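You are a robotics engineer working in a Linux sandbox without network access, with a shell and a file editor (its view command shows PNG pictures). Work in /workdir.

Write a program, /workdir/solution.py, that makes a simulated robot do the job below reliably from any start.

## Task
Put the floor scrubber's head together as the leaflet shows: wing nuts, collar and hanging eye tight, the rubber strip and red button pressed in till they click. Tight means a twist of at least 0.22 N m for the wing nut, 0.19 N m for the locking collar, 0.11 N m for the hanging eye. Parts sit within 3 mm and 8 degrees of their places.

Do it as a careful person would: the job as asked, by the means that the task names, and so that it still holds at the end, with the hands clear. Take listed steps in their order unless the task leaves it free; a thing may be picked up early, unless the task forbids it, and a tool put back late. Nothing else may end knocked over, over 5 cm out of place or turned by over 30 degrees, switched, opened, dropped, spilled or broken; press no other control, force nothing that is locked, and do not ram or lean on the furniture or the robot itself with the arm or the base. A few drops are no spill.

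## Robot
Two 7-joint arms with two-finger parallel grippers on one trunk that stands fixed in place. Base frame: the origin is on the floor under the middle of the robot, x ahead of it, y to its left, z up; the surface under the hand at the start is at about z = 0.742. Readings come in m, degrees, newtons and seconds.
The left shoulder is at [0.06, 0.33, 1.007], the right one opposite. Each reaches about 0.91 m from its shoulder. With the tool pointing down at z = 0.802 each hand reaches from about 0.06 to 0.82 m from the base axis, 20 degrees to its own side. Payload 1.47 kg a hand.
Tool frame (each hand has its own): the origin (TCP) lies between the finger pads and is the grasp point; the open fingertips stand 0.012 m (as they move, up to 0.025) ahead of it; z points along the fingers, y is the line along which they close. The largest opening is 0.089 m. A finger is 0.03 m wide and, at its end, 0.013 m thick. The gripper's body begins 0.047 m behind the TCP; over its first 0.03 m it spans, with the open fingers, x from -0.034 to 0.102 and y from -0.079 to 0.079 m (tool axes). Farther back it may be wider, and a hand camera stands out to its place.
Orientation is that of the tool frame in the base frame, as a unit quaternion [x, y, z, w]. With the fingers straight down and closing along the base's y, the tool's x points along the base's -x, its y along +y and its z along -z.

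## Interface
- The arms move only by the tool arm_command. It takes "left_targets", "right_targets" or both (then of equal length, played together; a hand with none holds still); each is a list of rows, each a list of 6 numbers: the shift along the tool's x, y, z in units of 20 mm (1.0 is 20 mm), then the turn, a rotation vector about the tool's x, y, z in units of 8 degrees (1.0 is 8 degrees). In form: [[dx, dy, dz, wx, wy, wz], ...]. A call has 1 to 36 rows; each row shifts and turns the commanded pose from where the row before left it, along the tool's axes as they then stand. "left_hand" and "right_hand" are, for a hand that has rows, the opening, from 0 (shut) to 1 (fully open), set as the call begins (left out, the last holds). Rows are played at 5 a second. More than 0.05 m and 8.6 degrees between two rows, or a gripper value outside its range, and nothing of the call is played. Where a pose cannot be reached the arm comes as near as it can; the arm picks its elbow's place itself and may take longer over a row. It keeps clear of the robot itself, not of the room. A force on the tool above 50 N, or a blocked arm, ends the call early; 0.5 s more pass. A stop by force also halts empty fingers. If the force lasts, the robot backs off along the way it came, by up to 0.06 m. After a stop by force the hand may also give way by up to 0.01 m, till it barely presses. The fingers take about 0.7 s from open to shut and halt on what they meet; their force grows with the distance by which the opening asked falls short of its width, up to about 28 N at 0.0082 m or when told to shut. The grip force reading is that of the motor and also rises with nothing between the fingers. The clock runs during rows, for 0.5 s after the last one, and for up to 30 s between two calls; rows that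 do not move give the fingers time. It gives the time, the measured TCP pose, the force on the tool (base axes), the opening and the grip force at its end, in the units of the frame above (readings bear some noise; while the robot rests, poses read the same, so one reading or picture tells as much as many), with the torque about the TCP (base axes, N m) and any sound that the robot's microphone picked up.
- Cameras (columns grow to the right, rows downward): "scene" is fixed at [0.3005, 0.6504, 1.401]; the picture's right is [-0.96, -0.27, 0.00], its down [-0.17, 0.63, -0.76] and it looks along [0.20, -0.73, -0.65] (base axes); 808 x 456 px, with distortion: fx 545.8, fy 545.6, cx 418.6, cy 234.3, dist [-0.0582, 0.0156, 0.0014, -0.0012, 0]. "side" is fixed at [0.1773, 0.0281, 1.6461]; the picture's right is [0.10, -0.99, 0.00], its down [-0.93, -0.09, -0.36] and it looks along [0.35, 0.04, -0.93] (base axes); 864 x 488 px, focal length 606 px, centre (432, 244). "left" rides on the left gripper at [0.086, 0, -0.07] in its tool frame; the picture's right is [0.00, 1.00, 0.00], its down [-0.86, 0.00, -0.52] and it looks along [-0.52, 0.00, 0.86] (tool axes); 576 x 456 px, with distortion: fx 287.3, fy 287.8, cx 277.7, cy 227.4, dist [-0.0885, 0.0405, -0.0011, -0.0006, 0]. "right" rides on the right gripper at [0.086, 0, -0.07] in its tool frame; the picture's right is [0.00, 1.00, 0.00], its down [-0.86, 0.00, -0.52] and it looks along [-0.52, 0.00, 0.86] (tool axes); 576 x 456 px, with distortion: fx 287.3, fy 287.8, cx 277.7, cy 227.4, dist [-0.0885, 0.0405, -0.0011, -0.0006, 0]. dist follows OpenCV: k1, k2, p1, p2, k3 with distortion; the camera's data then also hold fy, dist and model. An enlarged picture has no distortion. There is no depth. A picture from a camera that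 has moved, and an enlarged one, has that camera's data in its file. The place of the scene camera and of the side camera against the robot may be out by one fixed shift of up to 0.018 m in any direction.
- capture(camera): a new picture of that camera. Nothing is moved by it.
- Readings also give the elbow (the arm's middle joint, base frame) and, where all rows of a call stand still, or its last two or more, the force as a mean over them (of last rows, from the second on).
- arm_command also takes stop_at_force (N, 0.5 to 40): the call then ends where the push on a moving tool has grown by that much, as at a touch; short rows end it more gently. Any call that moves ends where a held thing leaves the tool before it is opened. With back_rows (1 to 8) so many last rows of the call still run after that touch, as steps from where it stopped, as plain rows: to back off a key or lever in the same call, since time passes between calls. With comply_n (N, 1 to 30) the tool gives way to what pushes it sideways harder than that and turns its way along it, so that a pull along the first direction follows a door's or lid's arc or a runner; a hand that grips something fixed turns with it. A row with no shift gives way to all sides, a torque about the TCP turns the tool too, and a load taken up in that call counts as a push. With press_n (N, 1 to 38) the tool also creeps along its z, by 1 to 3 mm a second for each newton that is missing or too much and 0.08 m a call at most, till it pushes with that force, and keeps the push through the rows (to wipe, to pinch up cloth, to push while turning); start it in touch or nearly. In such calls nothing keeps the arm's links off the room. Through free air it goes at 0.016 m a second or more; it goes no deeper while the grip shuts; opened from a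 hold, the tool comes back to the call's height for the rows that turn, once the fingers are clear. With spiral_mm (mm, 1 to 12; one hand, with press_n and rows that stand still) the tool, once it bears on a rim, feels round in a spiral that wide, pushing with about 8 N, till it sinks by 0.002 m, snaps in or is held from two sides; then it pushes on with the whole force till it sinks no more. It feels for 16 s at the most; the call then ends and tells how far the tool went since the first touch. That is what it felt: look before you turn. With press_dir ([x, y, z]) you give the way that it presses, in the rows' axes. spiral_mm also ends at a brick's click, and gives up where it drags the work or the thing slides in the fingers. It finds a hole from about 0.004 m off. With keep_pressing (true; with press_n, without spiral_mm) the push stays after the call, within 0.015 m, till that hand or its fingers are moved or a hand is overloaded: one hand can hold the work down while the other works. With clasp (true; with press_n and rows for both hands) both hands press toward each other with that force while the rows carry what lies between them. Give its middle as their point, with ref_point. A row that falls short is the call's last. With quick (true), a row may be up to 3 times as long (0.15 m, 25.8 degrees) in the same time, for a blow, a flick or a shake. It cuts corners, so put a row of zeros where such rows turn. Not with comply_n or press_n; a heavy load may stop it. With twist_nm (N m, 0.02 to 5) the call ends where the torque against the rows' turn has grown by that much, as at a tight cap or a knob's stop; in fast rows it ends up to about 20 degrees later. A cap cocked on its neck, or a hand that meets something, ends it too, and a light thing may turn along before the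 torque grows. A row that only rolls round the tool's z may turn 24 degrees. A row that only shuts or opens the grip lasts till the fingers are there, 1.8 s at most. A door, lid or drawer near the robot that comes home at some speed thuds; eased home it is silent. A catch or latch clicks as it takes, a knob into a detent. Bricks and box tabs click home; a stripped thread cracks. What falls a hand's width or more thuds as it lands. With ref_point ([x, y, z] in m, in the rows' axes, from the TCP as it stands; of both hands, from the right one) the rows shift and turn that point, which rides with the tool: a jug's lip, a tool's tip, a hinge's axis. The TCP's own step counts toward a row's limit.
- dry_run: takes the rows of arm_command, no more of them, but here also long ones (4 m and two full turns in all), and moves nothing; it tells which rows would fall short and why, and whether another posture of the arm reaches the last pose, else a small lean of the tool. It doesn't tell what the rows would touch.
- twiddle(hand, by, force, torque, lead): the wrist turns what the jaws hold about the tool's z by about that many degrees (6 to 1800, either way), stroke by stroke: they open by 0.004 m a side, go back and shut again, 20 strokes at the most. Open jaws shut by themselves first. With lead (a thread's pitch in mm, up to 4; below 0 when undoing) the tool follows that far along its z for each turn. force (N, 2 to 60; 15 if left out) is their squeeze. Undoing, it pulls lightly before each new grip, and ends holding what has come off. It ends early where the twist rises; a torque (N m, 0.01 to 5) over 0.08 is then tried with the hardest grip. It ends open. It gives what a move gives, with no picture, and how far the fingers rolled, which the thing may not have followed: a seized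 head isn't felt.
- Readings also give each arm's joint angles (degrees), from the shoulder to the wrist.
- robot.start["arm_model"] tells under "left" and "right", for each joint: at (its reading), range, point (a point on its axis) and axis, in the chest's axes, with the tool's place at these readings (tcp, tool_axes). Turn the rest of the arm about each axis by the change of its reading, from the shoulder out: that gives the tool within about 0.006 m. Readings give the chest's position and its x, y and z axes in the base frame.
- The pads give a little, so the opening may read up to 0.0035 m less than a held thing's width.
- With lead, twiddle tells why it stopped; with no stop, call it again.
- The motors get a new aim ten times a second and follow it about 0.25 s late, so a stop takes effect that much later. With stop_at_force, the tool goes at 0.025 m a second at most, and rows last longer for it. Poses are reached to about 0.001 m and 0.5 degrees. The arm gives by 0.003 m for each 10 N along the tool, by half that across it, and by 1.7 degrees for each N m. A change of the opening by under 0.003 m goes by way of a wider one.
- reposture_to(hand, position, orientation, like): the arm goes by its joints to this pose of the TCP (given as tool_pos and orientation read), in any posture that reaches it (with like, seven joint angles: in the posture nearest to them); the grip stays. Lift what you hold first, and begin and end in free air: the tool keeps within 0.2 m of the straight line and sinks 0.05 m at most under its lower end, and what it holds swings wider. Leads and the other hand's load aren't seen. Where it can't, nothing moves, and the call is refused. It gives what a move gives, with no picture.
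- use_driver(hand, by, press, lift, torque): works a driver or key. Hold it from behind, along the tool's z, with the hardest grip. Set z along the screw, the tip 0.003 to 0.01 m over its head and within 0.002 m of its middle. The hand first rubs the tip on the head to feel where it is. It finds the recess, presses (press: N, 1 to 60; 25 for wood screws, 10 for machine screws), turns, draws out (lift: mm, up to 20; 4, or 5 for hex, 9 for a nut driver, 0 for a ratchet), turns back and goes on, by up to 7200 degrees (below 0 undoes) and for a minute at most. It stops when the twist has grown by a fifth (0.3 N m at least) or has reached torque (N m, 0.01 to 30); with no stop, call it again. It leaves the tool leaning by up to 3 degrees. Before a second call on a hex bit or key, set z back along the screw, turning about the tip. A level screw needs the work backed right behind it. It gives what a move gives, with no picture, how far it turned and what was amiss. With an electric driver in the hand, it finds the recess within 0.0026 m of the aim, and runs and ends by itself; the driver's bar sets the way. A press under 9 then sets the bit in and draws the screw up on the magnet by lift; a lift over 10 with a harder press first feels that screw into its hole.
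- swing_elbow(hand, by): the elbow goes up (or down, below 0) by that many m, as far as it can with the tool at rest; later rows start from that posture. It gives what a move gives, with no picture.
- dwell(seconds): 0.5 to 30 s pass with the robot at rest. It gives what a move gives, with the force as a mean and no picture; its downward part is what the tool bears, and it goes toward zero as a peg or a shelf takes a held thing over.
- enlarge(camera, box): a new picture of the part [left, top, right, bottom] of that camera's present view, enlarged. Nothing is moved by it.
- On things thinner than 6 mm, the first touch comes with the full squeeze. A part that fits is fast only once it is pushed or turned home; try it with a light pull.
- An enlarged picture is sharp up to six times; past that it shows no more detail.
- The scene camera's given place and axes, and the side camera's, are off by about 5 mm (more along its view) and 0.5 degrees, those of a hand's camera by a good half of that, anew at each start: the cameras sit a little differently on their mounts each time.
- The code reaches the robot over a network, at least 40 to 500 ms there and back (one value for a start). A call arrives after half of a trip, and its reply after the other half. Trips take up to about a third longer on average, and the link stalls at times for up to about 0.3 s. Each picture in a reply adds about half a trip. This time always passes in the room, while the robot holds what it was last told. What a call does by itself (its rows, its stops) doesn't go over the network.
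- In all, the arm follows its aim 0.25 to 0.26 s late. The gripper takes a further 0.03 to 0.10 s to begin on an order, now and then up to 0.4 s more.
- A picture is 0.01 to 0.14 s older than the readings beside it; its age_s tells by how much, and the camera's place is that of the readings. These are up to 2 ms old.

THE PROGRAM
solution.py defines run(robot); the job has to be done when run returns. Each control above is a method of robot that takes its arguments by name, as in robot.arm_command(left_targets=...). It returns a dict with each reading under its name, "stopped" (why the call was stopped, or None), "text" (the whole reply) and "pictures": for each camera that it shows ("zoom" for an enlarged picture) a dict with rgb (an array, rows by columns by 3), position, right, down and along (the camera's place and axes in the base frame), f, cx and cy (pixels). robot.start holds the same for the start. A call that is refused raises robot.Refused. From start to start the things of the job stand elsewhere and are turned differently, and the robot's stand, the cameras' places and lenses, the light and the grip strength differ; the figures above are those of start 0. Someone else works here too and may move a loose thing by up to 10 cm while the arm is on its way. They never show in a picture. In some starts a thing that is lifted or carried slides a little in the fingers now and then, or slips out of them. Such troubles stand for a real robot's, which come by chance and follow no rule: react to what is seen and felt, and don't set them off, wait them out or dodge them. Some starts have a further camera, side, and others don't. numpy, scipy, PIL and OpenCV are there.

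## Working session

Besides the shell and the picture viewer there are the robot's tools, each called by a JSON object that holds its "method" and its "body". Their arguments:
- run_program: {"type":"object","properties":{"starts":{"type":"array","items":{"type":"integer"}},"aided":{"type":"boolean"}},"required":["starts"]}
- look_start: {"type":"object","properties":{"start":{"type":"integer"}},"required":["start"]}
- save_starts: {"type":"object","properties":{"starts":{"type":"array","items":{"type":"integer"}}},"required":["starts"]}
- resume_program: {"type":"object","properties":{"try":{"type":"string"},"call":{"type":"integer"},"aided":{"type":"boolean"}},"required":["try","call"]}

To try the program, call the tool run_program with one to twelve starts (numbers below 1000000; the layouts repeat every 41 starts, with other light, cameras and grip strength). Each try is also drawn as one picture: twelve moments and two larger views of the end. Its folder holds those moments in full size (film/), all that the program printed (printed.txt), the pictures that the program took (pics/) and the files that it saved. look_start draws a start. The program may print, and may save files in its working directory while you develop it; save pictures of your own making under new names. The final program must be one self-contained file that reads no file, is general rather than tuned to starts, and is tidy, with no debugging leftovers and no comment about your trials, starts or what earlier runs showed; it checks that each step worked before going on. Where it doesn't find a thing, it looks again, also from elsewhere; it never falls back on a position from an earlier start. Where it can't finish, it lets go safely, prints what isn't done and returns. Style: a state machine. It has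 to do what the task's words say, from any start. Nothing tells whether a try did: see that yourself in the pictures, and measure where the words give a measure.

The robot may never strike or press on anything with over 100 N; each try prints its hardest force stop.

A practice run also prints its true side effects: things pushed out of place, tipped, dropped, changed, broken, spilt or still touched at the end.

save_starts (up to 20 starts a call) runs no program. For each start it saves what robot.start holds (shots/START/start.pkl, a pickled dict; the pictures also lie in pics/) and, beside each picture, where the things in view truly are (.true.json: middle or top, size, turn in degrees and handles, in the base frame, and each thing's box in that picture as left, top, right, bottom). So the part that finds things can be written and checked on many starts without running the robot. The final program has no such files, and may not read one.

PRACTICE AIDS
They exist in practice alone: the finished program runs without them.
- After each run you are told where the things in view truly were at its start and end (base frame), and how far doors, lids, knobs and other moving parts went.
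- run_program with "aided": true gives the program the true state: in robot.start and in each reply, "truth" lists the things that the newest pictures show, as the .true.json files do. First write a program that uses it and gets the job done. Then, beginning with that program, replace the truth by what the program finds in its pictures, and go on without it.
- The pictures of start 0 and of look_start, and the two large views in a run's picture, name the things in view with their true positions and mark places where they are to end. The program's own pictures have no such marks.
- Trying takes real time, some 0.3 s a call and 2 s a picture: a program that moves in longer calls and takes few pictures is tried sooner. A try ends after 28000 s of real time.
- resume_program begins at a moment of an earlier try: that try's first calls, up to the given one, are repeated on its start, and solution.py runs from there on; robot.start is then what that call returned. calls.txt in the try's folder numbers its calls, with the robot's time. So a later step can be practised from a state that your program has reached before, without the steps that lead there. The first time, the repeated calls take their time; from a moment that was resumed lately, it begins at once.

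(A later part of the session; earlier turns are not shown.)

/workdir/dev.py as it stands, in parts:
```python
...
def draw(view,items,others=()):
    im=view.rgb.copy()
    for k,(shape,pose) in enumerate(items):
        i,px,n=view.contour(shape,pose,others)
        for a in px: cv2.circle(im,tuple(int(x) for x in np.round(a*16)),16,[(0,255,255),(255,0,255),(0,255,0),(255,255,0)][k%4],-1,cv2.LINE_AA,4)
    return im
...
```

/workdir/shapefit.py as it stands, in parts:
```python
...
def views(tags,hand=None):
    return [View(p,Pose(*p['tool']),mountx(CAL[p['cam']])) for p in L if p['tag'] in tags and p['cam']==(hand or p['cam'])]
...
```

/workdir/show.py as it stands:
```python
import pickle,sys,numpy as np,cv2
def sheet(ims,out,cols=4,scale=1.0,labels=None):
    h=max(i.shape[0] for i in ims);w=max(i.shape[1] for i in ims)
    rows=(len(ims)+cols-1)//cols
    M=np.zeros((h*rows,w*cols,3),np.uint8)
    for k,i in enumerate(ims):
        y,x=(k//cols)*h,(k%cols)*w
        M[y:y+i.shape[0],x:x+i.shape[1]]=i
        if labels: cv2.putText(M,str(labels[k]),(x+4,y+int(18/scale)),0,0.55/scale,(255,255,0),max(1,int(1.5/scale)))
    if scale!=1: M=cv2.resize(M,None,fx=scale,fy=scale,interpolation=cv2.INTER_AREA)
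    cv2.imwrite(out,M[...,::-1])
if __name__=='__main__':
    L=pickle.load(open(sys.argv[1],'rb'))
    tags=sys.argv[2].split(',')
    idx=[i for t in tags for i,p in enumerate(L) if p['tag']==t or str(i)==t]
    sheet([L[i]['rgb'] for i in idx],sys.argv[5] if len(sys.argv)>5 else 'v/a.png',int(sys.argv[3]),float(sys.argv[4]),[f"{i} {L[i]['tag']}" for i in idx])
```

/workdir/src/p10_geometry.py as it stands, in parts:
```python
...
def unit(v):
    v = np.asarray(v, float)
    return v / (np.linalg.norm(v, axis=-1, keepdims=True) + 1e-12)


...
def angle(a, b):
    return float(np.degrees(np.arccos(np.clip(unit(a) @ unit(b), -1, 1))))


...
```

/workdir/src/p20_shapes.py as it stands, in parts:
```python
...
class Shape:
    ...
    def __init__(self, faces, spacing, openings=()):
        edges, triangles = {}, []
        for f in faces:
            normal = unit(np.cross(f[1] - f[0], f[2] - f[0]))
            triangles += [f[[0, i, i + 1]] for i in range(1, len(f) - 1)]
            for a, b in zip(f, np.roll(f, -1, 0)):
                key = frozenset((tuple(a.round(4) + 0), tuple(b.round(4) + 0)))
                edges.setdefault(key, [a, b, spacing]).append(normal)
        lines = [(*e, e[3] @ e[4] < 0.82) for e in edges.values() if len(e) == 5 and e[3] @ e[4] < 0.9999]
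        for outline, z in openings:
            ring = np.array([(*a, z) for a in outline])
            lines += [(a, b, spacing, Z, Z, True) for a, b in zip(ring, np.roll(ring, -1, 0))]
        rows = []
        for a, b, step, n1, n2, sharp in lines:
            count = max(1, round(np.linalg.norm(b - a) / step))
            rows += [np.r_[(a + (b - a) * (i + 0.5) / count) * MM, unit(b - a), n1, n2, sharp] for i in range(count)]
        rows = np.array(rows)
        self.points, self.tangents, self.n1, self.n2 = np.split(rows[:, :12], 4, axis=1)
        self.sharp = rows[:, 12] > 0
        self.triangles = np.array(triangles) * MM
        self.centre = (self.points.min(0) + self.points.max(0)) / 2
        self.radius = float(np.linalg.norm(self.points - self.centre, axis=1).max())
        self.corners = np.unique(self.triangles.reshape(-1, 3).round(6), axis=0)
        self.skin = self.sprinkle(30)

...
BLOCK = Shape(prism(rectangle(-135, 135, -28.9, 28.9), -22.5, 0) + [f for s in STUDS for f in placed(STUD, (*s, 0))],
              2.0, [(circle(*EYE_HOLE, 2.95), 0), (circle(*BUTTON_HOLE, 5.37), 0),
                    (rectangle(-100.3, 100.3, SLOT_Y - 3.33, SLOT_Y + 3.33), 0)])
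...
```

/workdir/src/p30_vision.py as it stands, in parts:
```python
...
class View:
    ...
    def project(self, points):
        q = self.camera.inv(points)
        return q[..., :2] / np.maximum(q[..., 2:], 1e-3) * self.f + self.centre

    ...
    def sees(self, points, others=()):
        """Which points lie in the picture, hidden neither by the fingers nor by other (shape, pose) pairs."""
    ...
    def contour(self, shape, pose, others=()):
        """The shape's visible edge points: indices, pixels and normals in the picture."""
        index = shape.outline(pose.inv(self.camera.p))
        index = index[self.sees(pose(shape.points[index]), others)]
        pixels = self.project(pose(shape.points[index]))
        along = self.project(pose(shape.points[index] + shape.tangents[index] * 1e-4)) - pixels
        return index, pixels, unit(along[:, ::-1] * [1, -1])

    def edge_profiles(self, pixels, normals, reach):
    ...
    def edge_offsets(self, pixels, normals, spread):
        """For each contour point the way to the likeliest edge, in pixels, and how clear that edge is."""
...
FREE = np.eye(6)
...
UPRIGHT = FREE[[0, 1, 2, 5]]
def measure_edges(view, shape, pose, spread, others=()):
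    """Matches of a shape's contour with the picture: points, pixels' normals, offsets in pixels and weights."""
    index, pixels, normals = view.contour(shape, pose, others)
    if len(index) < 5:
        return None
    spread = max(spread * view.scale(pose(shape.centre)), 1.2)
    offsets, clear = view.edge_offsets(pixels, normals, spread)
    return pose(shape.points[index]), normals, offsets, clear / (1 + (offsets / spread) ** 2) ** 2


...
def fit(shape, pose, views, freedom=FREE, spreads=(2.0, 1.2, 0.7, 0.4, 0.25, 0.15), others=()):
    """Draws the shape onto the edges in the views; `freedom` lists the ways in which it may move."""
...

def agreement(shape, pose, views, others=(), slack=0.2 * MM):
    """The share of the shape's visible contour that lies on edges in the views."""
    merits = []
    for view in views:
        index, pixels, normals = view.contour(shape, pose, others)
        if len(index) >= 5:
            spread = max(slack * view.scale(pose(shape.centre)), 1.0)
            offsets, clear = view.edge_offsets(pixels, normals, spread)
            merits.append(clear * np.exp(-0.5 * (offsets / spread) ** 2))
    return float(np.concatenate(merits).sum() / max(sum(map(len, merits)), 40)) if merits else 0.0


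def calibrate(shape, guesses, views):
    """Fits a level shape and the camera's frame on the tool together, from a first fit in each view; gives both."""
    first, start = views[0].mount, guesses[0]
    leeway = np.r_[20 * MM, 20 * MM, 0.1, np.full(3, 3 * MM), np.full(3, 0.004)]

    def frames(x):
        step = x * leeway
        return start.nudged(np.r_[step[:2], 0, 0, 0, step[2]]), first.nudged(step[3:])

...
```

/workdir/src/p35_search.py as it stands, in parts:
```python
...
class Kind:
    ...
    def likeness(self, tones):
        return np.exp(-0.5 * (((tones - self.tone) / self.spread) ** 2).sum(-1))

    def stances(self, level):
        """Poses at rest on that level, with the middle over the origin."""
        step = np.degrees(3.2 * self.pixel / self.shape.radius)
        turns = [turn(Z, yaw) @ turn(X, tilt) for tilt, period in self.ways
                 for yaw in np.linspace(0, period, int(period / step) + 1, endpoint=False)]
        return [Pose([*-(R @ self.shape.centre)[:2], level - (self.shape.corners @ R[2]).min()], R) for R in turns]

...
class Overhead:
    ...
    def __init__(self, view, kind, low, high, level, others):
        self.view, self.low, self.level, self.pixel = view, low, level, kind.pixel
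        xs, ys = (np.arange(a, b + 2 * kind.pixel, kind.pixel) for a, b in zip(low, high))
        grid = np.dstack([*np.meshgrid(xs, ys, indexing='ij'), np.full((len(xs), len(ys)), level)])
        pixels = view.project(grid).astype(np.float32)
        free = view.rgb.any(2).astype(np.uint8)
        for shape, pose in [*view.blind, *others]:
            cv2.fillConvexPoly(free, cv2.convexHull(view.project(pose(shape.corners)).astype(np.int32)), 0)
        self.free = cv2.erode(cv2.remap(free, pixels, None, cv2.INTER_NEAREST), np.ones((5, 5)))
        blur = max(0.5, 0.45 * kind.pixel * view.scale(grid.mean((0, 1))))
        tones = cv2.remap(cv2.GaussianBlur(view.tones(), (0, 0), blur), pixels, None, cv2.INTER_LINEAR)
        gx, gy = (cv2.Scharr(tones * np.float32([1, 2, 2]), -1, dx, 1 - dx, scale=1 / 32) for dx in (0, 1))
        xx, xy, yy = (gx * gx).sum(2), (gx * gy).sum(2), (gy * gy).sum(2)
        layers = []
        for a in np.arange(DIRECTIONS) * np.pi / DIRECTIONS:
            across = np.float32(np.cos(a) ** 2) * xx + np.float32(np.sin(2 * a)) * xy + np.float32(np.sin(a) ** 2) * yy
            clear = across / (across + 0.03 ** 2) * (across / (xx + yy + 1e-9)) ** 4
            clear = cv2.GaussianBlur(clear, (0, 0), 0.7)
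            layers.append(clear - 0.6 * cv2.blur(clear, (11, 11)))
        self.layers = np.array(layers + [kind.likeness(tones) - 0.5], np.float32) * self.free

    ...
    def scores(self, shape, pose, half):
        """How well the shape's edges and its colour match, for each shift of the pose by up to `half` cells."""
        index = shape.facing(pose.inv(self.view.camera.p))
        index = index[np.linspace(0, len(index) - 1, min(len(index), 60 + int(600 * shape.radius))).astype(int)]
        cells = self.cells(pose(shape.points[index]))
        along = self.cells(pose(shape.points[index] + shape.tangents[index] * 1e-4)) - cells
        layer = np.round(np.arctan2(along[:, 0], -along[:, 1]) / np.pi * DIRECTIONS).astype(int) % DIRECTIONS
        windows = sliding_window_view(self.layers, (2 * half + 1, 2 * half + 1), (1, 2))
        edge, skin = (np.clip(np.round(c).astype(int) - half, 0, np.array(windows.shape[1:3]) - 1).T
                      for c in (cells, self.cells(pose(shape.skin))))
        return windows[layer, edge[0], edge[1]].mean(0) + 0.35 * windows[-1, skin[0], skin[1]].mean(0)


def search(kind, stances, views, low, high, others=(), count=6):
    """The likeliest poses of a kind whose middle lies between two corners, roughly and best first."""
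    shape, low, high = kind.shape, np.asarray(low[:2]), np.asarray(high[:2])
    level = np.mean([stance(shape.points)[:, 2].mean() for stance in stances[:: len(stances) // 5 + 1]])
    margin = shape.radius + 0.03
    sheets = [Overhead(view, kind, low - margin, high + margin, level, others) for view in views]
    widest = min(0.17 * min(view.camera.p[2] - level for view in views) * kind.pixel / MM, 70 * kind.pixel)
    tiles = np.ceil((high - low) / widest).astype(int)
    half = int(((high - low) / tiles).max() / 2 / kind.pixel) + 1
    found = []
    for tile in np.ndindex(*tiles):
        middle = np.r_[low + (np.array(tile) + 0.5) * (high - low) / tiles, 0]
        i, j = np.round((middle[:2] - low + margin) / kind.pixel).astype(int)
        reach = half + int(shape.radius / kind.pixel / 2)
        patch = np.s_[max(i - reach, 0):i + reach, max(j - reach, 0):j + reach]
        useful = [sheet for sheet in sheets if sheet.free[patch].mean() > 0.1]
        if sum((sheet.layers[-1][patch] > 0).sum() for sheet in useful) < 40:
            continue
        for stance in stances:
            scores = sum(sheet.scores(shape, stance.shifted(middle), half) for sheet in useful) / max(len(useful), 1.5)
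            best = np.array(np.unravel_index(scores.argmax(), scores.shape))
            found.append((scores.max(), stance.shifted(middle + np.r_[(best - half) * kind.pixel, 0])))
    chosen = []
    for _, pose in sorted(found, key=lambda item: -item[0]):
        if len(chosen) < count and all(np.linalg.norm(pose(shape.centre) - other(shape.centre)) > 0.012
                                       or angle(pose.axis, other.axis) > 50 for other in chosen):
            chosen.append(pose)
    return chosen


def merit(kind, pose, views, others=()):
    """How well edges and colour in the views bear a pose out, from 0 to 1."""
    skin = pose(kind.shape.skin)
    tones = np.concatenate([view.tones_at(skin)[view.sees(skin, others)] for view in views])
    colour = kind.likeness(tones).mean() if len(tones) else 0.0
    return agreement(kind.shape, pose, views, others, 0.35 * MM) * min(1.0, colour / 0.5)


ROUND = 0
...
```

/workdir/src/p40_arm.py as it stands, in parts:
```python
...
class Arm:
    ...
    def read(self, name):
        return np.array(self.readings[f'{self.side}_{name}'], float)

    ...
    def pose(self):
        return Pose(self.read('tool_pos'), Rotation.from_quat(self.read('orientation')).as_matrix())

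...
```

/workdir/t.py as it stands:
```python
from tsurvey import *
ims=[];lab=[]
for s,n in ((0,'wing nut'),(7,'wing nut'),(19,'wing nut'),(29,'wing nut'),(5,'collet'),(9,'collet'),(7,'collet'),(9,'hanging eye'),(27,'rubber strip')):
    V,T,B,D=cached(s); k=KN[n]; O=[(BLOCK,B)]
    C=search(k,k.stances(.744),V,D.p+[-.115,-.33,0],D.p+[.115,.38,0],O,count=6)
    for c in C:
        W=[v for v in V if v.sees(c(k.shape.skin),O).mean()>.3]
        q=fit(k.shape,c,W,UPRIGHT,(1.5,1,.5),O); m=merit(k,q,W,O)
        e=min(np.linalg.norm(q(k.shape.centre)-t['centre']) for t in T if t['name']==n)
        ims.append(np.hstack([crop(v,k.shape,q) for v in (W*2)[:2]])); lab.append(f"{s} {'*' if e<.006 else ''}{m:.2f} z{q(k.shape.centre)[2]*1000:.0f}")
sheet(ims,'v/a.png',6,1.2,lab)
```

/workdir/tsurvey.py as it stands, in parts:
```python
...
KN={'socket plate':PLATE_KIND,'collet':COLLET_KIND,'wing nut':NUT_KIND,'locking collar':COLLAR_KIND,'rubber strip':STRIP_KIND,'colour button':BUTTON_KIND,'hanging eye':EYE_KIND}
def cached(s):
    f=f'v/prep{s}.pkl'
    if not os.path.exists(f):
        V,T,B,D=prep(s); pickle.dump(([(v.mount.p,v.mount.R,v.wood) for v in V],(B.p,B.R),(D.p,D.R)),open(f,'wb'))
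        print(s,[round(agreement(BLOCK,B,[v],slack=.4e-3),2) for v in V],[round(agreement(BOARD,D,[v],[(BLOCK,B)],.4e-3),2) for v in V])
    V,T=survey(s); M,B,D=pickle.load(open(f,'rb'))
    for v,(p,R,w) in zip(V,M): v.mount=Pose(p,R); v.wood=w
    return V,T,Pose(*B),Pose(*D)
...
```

View /workdir/v/a.png

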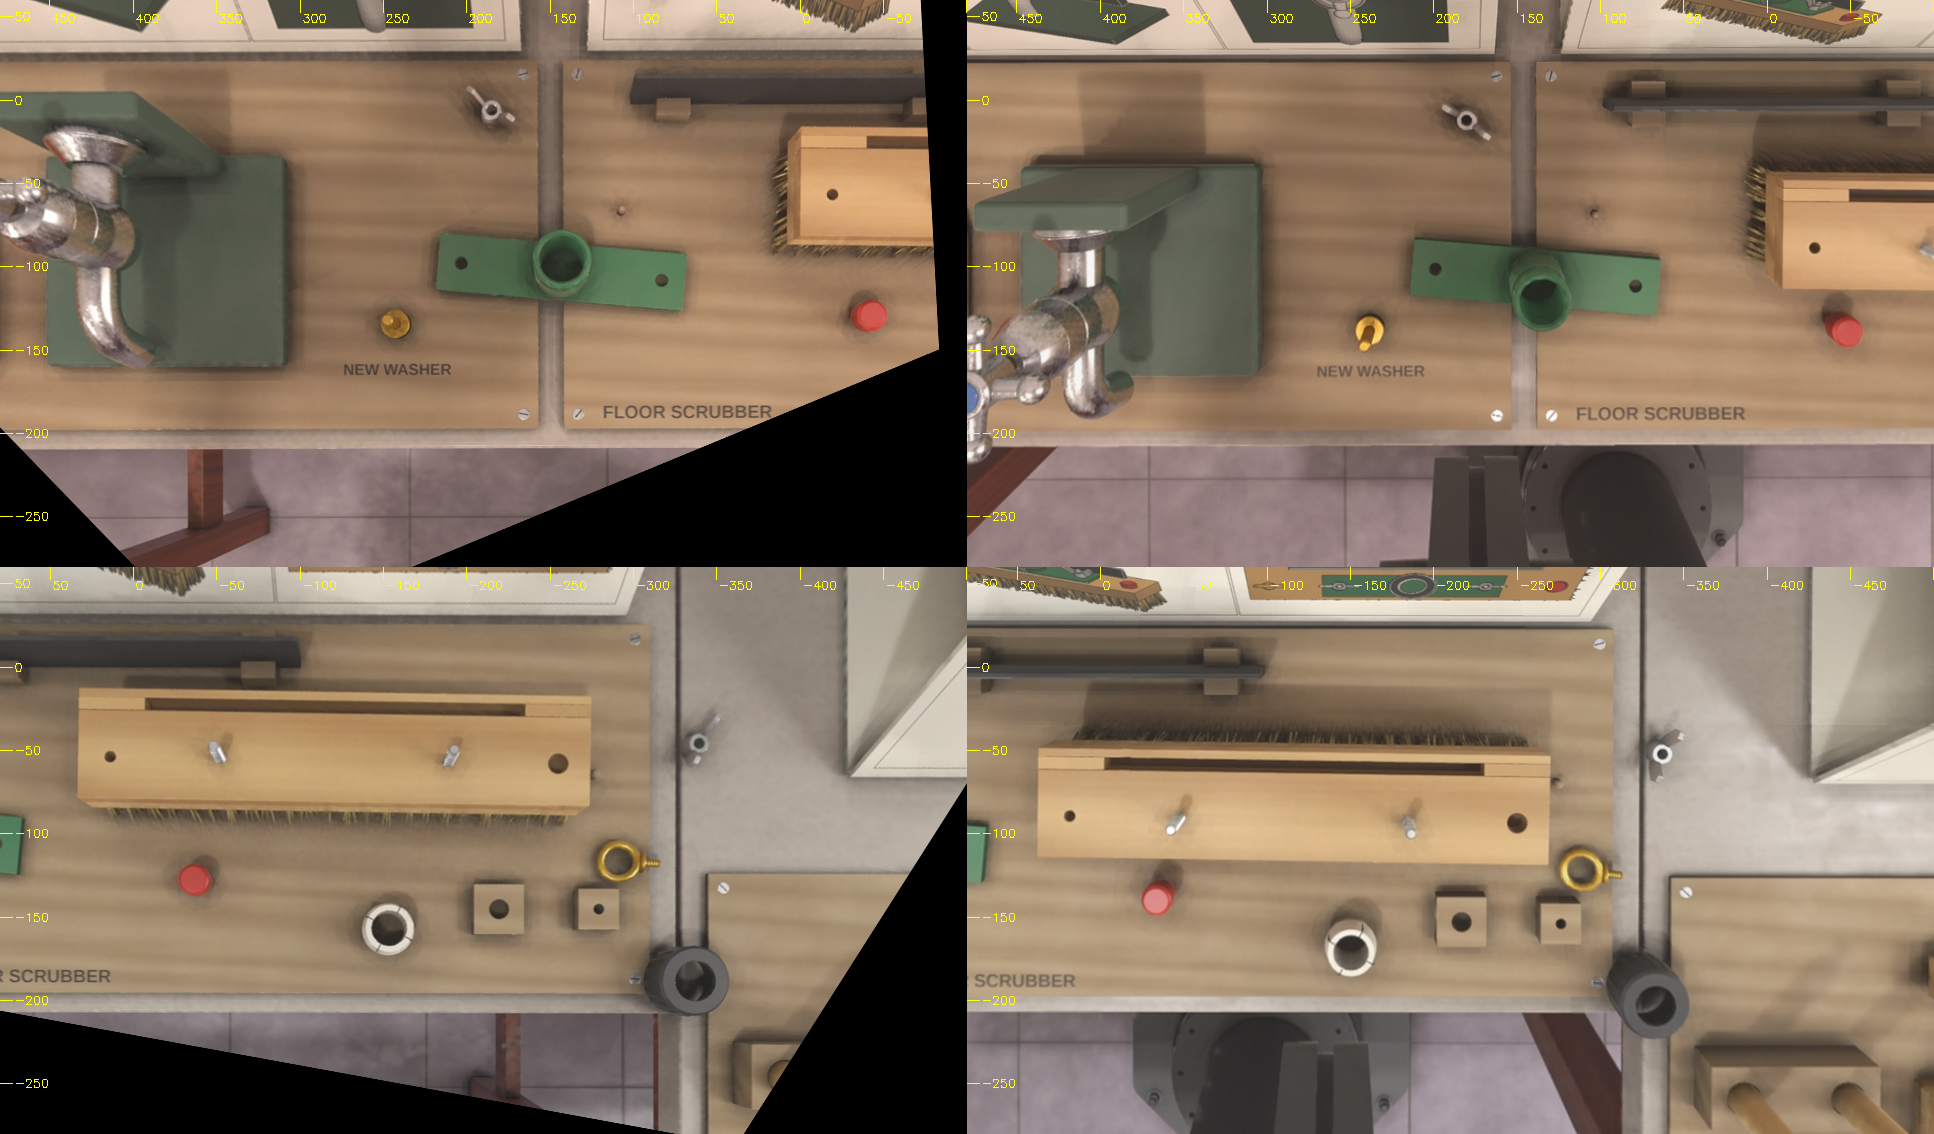

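```bash
cd /workdir; sed -i 's|reach = half + int(shape.radius / kind.pixel / 2)|reach = half + int(0.8 * shape.radius / kind.pixel)|' src/p35_search.py; python t.py
```

```text
27 [0.67, 0.7, 0.81, 0.84] [0.52, 0.48, 0.28, 0.49]
```

View /workdir/v/a.png

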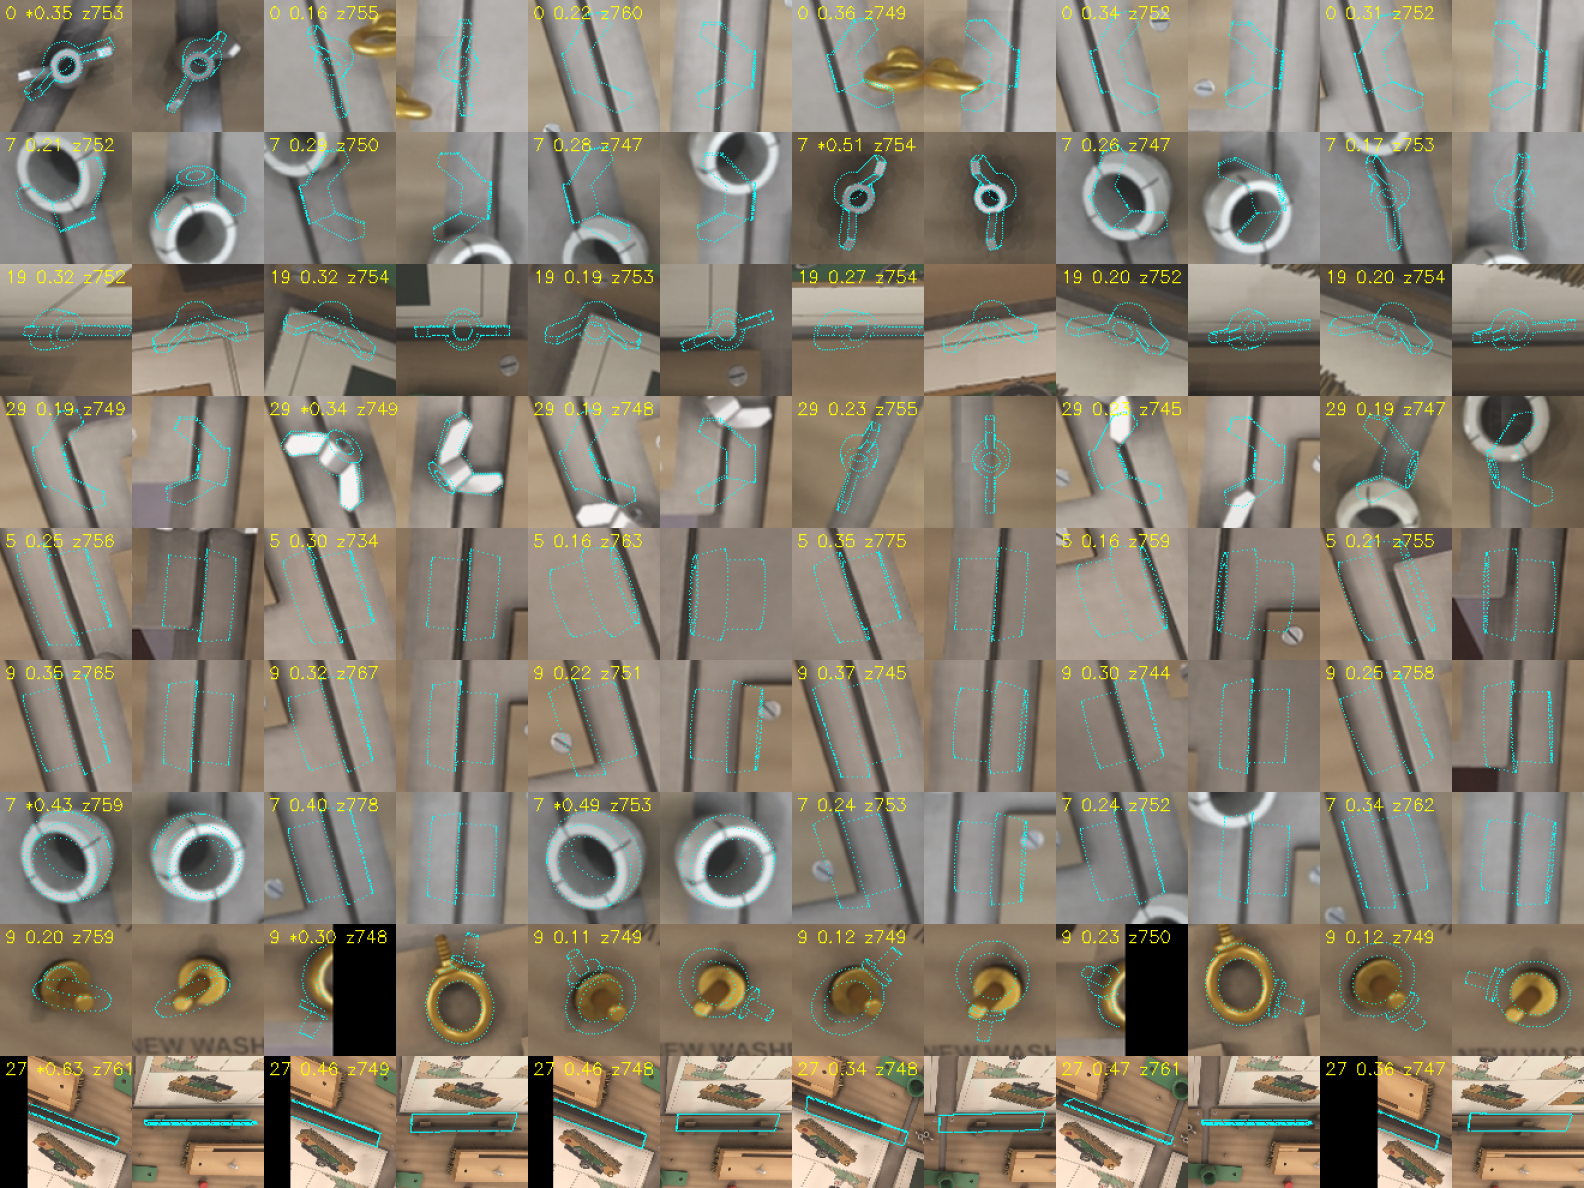

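```bash
cd /workdir; python - <<'E'
s=open('src/p20_shapes.py').read()
s=s.replace('''            rows += [np.r_[(a + (b - a) * (i + 0.5) / count) * MM, unit(b - a), n1, n2, sharp] for i in range(count)]
''','''            stretch = (b - a) / count * MM
            rows += [np.r_[a * MM + stretch * (i + 0.5), stretch, n1, n2, sharp] for i in range(count)]
''').replace("self.points, self.tangents, self.n1","self.points, self.stretches, self.n1")
open('src/p20_shapes.py','w').write(s)
s=open('src/p30_vision.py').read()
s=s.replace('''        """The shape's visible edge points: indices, pixels and normals in the picture."""''','''        """The shape's visible edge points, with their pixels, normals and drawn lengths in the picture."""''')
s=s.replace('''        pixels = self.project(pose(shape.points[index]))
        along = self.project(pose(shape.points[index] + shape.tangents[index] * 1e-4)) - pixels
        return index, pixels, unit(along[:, ::-1] * [1, -1])
''','''        points = pose(shape.points[index])
        pixels = self.project(points)
        along = self.project(points + shape.stretches[index] @ pose.R.T) - pixels
        return points, pixels, unit(along[:, ::-1] * [1, -1]), np.linalg.norm(along, axis=1)
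''')
s=s.replace('''    index, pixels, normals = view.contour(shape, pose, others)
    if len(index) < 5:
        return None''','''    points, pixels, normals, lengths = view.contour(shape, pose, others)
    if len(points) < 5:
        return None''').replace('''    return pose(shape.points[index]), normals, offsets, clear / (1 + (offsets / spread) ** 2) ** 2''','''    return points, normals, offsets, lengths / lengths.mean() * clear / (1 + (offsets / spread) ** 2) ** 2''')
i=s.index('def agreement('); j=s.index('def calibrate(')
s=s[:i]+'''def all_round(values, normals, weights):
    """The weighted mean of values along a contour, lowered where only edges of one direction bear it out."""
    weights = weights / weights.sum()
    sizes, axes = np.linalg.eigh((normals.T * weights) @ normals)
    u, v = (normals @ axes / np.sqrt(sizes + 0.01)).T
    mean, c, s = np.tensordot(np.array([u * u + v * v, u * u - v * v, 2 * u * v]) * weights / 2, values, 1)
    return mean - 0.6 * np.hypot(c, s)


def agreement(shape, pose, views, others=(), slack=0.2 * MM):
    """About the share of the shape's visible contour that lies on edges in the views."""
    shares, weights = [0.0], [0.3 * shape.radius]
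    for view in views:
        points, pixels, normals, lengths = view.contour(shape, pose, others)
        if len(points) >= 5:
            scale = view.scale(pose(shape.centre))
            spread = max(slack * scale, 1.0)
            offsets, clear = view.edge_offsets(pixels, normals, spread)
            shares.append(all_round(clear * np.exp(-0.5 * (offsets / spread) ** 2), normals, lengths))
            weights.append(lengths.sum() / scale)
    return float(np.average(shares, weights=weights))


'''+s[j:]
open('src/p30_vision.py','w').write(s)
s=open('src/p35_search.py').read()
s=s.replace('''        index = index[np.linspace(0, len(index) - 1, min(len(index), 60 + int(600 * shape.radius))).astype(int)]
        cells = self.cells(pose(shape.points[index]))
        along = self.cells(pose(shape.points[index] + shape.tangents[index] * 1e-4)) - cells
''','''        cells = self.cells(pose(shape.points[index]))
        along = self.cells(pose(shape.points[index] + shape.stretches[index])) - cells
        drawn = np.cumsum(np.linalg.norm(along, axis=1))
        count = 60 + int(600 * shape.radius)
        some = np.searchsorted(drawn, (np.arange(count) + 0.5) / count * drawn[-1])
        cells, along = cells[some], along[some]
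''').replace('''        return windows[layer, edge[0], edge[1]].mean(0) + 0.35 * windows[-1, skin[0], skin[1]].mean(0)''','''        return (all_round(windows[layer, edge[0], edge[1]], unit(along), np.ones(count))
                + 0.3 * windows[-1, skin[0], skin[1]].mean(0))''')
s=s.replace('''        self.layers = np.array(layers + [kind.likeness(tones) - 0.5], np.float32) * self.free''','''        colour = kind.likeness(tones)
        self.coloured = (colour > 0.5) * self.free
        around = cv2.blur(colour, (2 * int(1.2 * kind.shape.radius / kind.pixel) + 1,) * 2)
        self.layers = np.array(layers + [colour - 0.2 - 0.6 * around], np.float32) * self.free''')
s=s.replace("sum((sheet.layers[-1][patch] > 0).sum() for sheet in useful) < 40","sum(sheet.coloured[patch].sum() for sheet in useful) < 40").replace("angle(pose.axis, other.axis) > 50","angle(pose.axis, other.axis) > 30")
open('src/p35_search.py','w').write(s)
s=open('dev.py').read().replace("i,px,n=view.contour(shape,pose,others)","px=view.contour(shape,pose,others)[1]"); open('dev.py','w').write(s)
E
cat > t2.py <<'E'
from tsurvey import *
for s in map(int,sys.argv[1].split(',')):
    V,T,B,D=cached(s); print('start',s)
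    for n,k in KN.items():
        if len(sys.argv)>2 and not any(a in n for a in sys.argv[2].split(',')): continue
        t0=time.time(); O=[(BLOCK,B)]
        C=search(k,k.stances(.744),V,D.p+[-.115,-.33,0],D.p+[.105,.38,0],O,count=8); t1=time.time()-t0
        out=[]
        for c in C:
            W=[v for v in V if v.sees(c(k.shape.skin),O).mean()>.3]
            if not W: continue
            q=fit(k.shape,c,W,UPRIGHT,(1.5,1,.5),O); m=merit(k,q,W,O)
            q2=fit(k.shape,q,W,FREE,(1.5,1,.5,.3),O); m2=merit(k,q2,W,O)
            e=min((np.linalg.norm(q2(k.shape.centre)-t['centre']),t['tilt']) for t in T if t['name']==n)
            out.append(f"{'*' if e[0]<.006 else ''}{m*100:.0f}/{m2*100:.0f}"+(f"(t{angle(q2.axis,Z):.0f}/{e[1]})" if e[0]<.006 else ''))
        print('  %-8s %.0f'%(n[-8:],time.time()-t0),' '.join(out))
E
(python t2.py 0,5,7,29 nut,collet,eye,strip > v/o1.txt & python t2.py 9,19,27,4 nut,collet,eye,strip > v/o2.txt; wait); cat v/o1.txt v/o2.txt
```

```text
start 0
  collet   7 *41/45(t3/0) *32/33(t179/0) *19/20(t76/0) *17/19(t78/0) *16/18(t70/0) *18/20(t101/0) *20/20(t100/0) *22/23(t100/0)
  wing nut 7 *29/36(t3/22) *16/16(t102/22) *14/15(t106/22) 20/22 14/15 12/17 14/15 7/8
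  er strip 24 *46/46(t1/0) 4/4 2/3 10/11 14/17 7/9 4/4 2/3
  ging eye 2 *47/47(t2/0) 23/25 12/12 10/11 8/12 8/9 9/11 11/13
start 5
  collet   5 9/9 10/8 18/20 15/16 14/14 16/21 11/11 *31/36(t178/0)
  wing nut 7 *48/48(t1/0) *59/59(t0/0) 19/24 13/13 15/17 *13/13(t102/0) *18/19(t106/0) 13/17
  er strip 32 *21/25(t1/0) 6/6 20/24 16/16 22/22 2/3 9/10 1/2
  ging eye 2 *56/56(t2/0) 19/23 13/12 14/13 15/15 12/15 13/13 12/12
start 7
  collet   6 *34/39(t178/14) *42/66(t11/14) *19/22(t97/14) *26/26(t74/14) *21/22(t74/14) 25/26 *24/26(t99/14) *24/25(t95/14)
  wing nut 5 *53/53(t0/0) *46/45(t1/0) 21/18 20/21 *14/15(t110/0) 19/26 15/12 13/14
  er strip 36 *51/51(t0/0) 4/4 11/10 2/2 7/9 13/14 21/21 3/3
  ging eye 4 *37/41(t0/0) 23/25 12/12 2/2 11/11 12/11 10/9 10/11
start 29
  collet   6 *58/61(t3/0) 40/52 *24/24(t73/0) *20/24(t79/0) *20/21(t73/0) 23/27 *18/24(t68/0) *20/22(t104/0)
  wing nut 6 *31/43(t95/97) 15/17 10/12 *33/41(t9/16) 21/20 19/18 16/17 14/13
  er strip 24 *21/22(t2/0) 5/4 4/5 8/8 2/2 2/3 18/20 5/5
  ging eye 2 *44/46(t2/0) 24/24 11/11 10/12 10/9 9/10 7/8 10/13
start 9
  collet   8 *33/36(t6/18) *25/29(t174/18) 3/3 8/9 12/11 10/12 14/14 *18/19(t70/18)
  wing nut 8 *50/49(t1/0) *28/28(t1/0) 11/12 11/16 12/12 16/16 10/13 8/8
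  er strip 25 *22/22(t3/0) 4/4 2/2 11/10 7/7 21/21 11/11 11/13
  ging eye 1 20/20 13/13 10/12 11/11 9/10 *33/38(t93/99) 10/11 13/13
start 19
  collet   6 *53/57(t3/0) *36/36(t179/0) 19/19 *20/20(t73/0) *20/23(t99/0) *17/19(t71/0) *18/20(t106/0) *20/23(t78/0)
  wing nut 10 *53/53(t0/0) *41/42(t1/0) 22/24 17/19 15/16 24/22 17/16 18/19
  er strip 34 *47/48(t1/0) 23/24 24/24 2/2 1/1 17/24 18/21 1/1
  ging eye 3 *44/47(t3/0) 16/21 11/15 10/11 12/13 12/11 10/10 8/9
start 27
  collet   5 *58/62(t3/0) *35/39(t177/0) *23/24(t75/0) *21/22(t75/0) *20/22(t105/0) *18/19(t103/0) *19/22(t69/0) *18/22(t71/0)
  wing nut 10 *43/43(t1/0) *46/46(t1/0) 17/18 18/17 20/22 17/17 12/12 *10/12(t116/0)
  er strip 41 *38/40(t1/0) 21/23 21/23 17/23 13/13 1/1 1/1 10/8
  ging eye 3 *43/46(t95/99) *37/38(t92/99) *33/33(t103/99) 28/28 34/33 24/30 29/35 25/25
4 [0.18, 0.1, 0.68, 0.42] [0.39, 0.27, 0.43, 0.37]
start 4
  collet   9 *27/31(t175/0) *47/49(t3/0) *19/21(t75/0) *15/16(t72/0) *18/18(t75/0) *19/22(t104/0) *19/20(t73/0) *17/19(t100/0)
  wing nut 11 *24/24(t3/0) *26/31(t0/0) 18/17 13/13 19/19 16/17 *13/14(t106/0) 14/15
  er strip 12 *19/19(t0/0) 17/18 16/24 11/18 18/19 10/12 11/12 1/1
  ging eye 2 *24/25(t5/0) 20/23 11/13 10/10 4/8 9/11 9/8 10/11
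```

```bash
cd /workdir
ls runs/014_start26 runs/017_start26; for r in 014 015 017; do echo == $r; grep -v "^ *\[" runs/${r}_start26/printed.txt | cut -c1-210 | tail -n 14; done
```

```text
runs/014_start26:
calls.txt
film
film.png
log.pkl
pics
printed.txt
solution.py

runs/017_start26:
calls.txt
film
film.png
log.pkl
pics
printed.txt
solution.py
== 014
 353.5 roll           p[579.5 154.3 831.3] yaw 160.3 w 13.0 ff 23.0 F[2.1 0.6 3.5] M[-0.03  0.14  0.62] j7 2.3  
        twist -0.452
 357.1 roll           p[580.3 154.8 831.4] yaw 145.8 w 13.6 ff 22.3 F[ 2.  -1.3  2.5] M[-0.01  0.07  0.73] j7 -11.5  
        twist -0.637
 360.7 roll           p[579.7 156.3 830.4] yaw 130.5 w 18.4 ff 22.5 F[1.3 2.3 3. ] M[ 0.06 -0.01  0.64] j7 -25.8  
        twist -0.603
 364.2 roll           p[578.4 159.4 829.3] yaw 115.3 w 18.9 ff 22.7 F[-1.1  5.7  2.3] M[ 0.23 -0.08  0.4 ] j7 -39.5  
        twist -0.360
 367.7 roll           p[579.8 161.2 829.3] yaw 100.4 w 21.4 ff 23.0 F[0.8 9.7 1.1] M[ 0.18 -0.2   0.35] j7 -53.7  
        twist -0.369
 373.6 back           p[578.8 154.  830.1] yaw -80.7 w 43.6 ff 0.2 F[-0.5 -0.3  0.3] M[-0.05 -0.01  0.  ] j7 113.7  
 374.8 grip           p[580.  154.7 830.9] yaw -80.5 w 31.0 ff 23.2 F[ 2.  -0.5  0.3] M[0.   0.01 0.22] j7 113.9  
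 375.9 roll           p[580.1 154.7 830.7] yaw -95.3 w 33.6 ff 23.0 F[2.7 0.8 0.1] M[0.03 0.05 0.24] j7 100.2  
        twist -0.206
== 015
 407.1 down           p[535.9 308.5 772. ] yaw -180.0 w 54.0 ff 0.0 F[-0.3 -0.3  0.2] M[-0.01  0.02  0.01] j7 1.1  
 408.8 grip           p[535.8 308.6 772.2] yaw -180.0 w 40.1 ff 22.8 F[-0.5  0.  -0.2] M[ 0.01 -0.01 -0.02] j7 1.1  
in hand [ 0.19  0.   28.2 ] [ 0.18  0.21 27.88] [ 0. -0. -1.] 0.6633212572421348
plate [583.21  94.24 796.  ] yaw -86.4 tilt 0.0
creep 0 [-0.08 -0.26 -0.5 ]
 419.2 lower          p[582.5  94.5 868.3] yaw 180.0 w 40.1 ff 22.7 F[ 0.7  0.4 -0.2] M[ 0.05  0.07 -0.02] j7 25.4 stopped in row 9 (left hand): the force on the tool changed by as much as was asked; the comman
bottom [-0.57  0.21 44.1 ]
 424.7 turn           p[583.1  94.5 866.7] yaw 90.2 w 39.8 ff 22.0 F[1.9 1.8 2.3] M[-0.01  0.02  0.04] j7 -58.9  
 432.9 turn           p[583.   94.6 864.5] yaw 89.7 w 39.7 ff 22.7 F[0.  2.3 3.1] M[-0.03  0.01  0.01] j7 -59.1  
 441.2 turn           p[583.2  94.5 862.5] yaw 89.7 w 39.3 ff 22.3 F[-0.4  3.3  2.7] M[0.06 0.01 0.02] j7 -58.7  
 449.2 turn           p[583.3  94.5 860.3] yaw 89.9 w 39.8 ff 22.7 F[1.5 1.4 2.9] M[ 0.07 -0.05 -0.01] j7 -58.4  
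 457.1 turn           p[583.5  94.6 858.3] yaw 89.9 w 39.3 ff 22.2 F[1.3 2.1 2. ] M[ 0.06 -0.04  0.05] j7 -58.3  
 465.1 turn           p[583.3  93.5 855.7] yaw 101.1 w 38.8 ff 23.0 F[-0.7  0.  -0.1] M[ 0.05 -0.03 -0.13] j7 -47.5 stopped in row 13 (left hand): the torque grew by the amount asked; the commanded pose is now 
0.1476072648123191
== 017
 637.3 turn           p[578.9 211.2 836.3] yaw 61.0 w 14.7 ff 22.2 F[0.6 1.  3.2] M[ 0.02 -0.02  0.45] j7 -98.0  
     twist -0.393
 641.0 turn           p[578.9 210.7 836.6] yaw 55.9 w 15.9 ff 22.6 F[-0.7  1.9  5.2] M[ 0.02 -0.02  0.43] j7 -102.6  
     twist -0.380
 644.4 turn           p[579.  210.8 837.3] yaw 50.7 w 16.8 ff 22.5 F[0.6 0.9 5.9] M[-0.01 -0.01  0.39] j7 -107.8  
     twist -0.343
 648.2 turn           p[578.9 210.8 837.7] yaw 45.9 w 17.7 ff 23.1 F[-0.4  0.4  7.7] M[0.02 0.03 0.38] j7 -112.2  
     twist -0.310
 651.7 turn           p[578.9 210.8 838.3] yaw 40.5 w 18.2 ff 22.3 F[ 0.3 -0.1  6.2] M[-0.02 -0.01  0.31] j7 -117.3  
     twist -0.280
 655.4 turn           p[578.7 210.7 839. ] yaw 35.6 w 18.8 ff 23.3 F[0.7 1.  6.7] M[0.03 0.01 0.28] j7 -121.8  
     twist -0.247
 658.9 turn           p[578.9 210.7 839.5] yaw 30.6 w 19.3 ff 23.3 F[-1.4  2.   9.1] M[0.05 0.06 0.26] j7 -126.4  
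     twist -0.213
```

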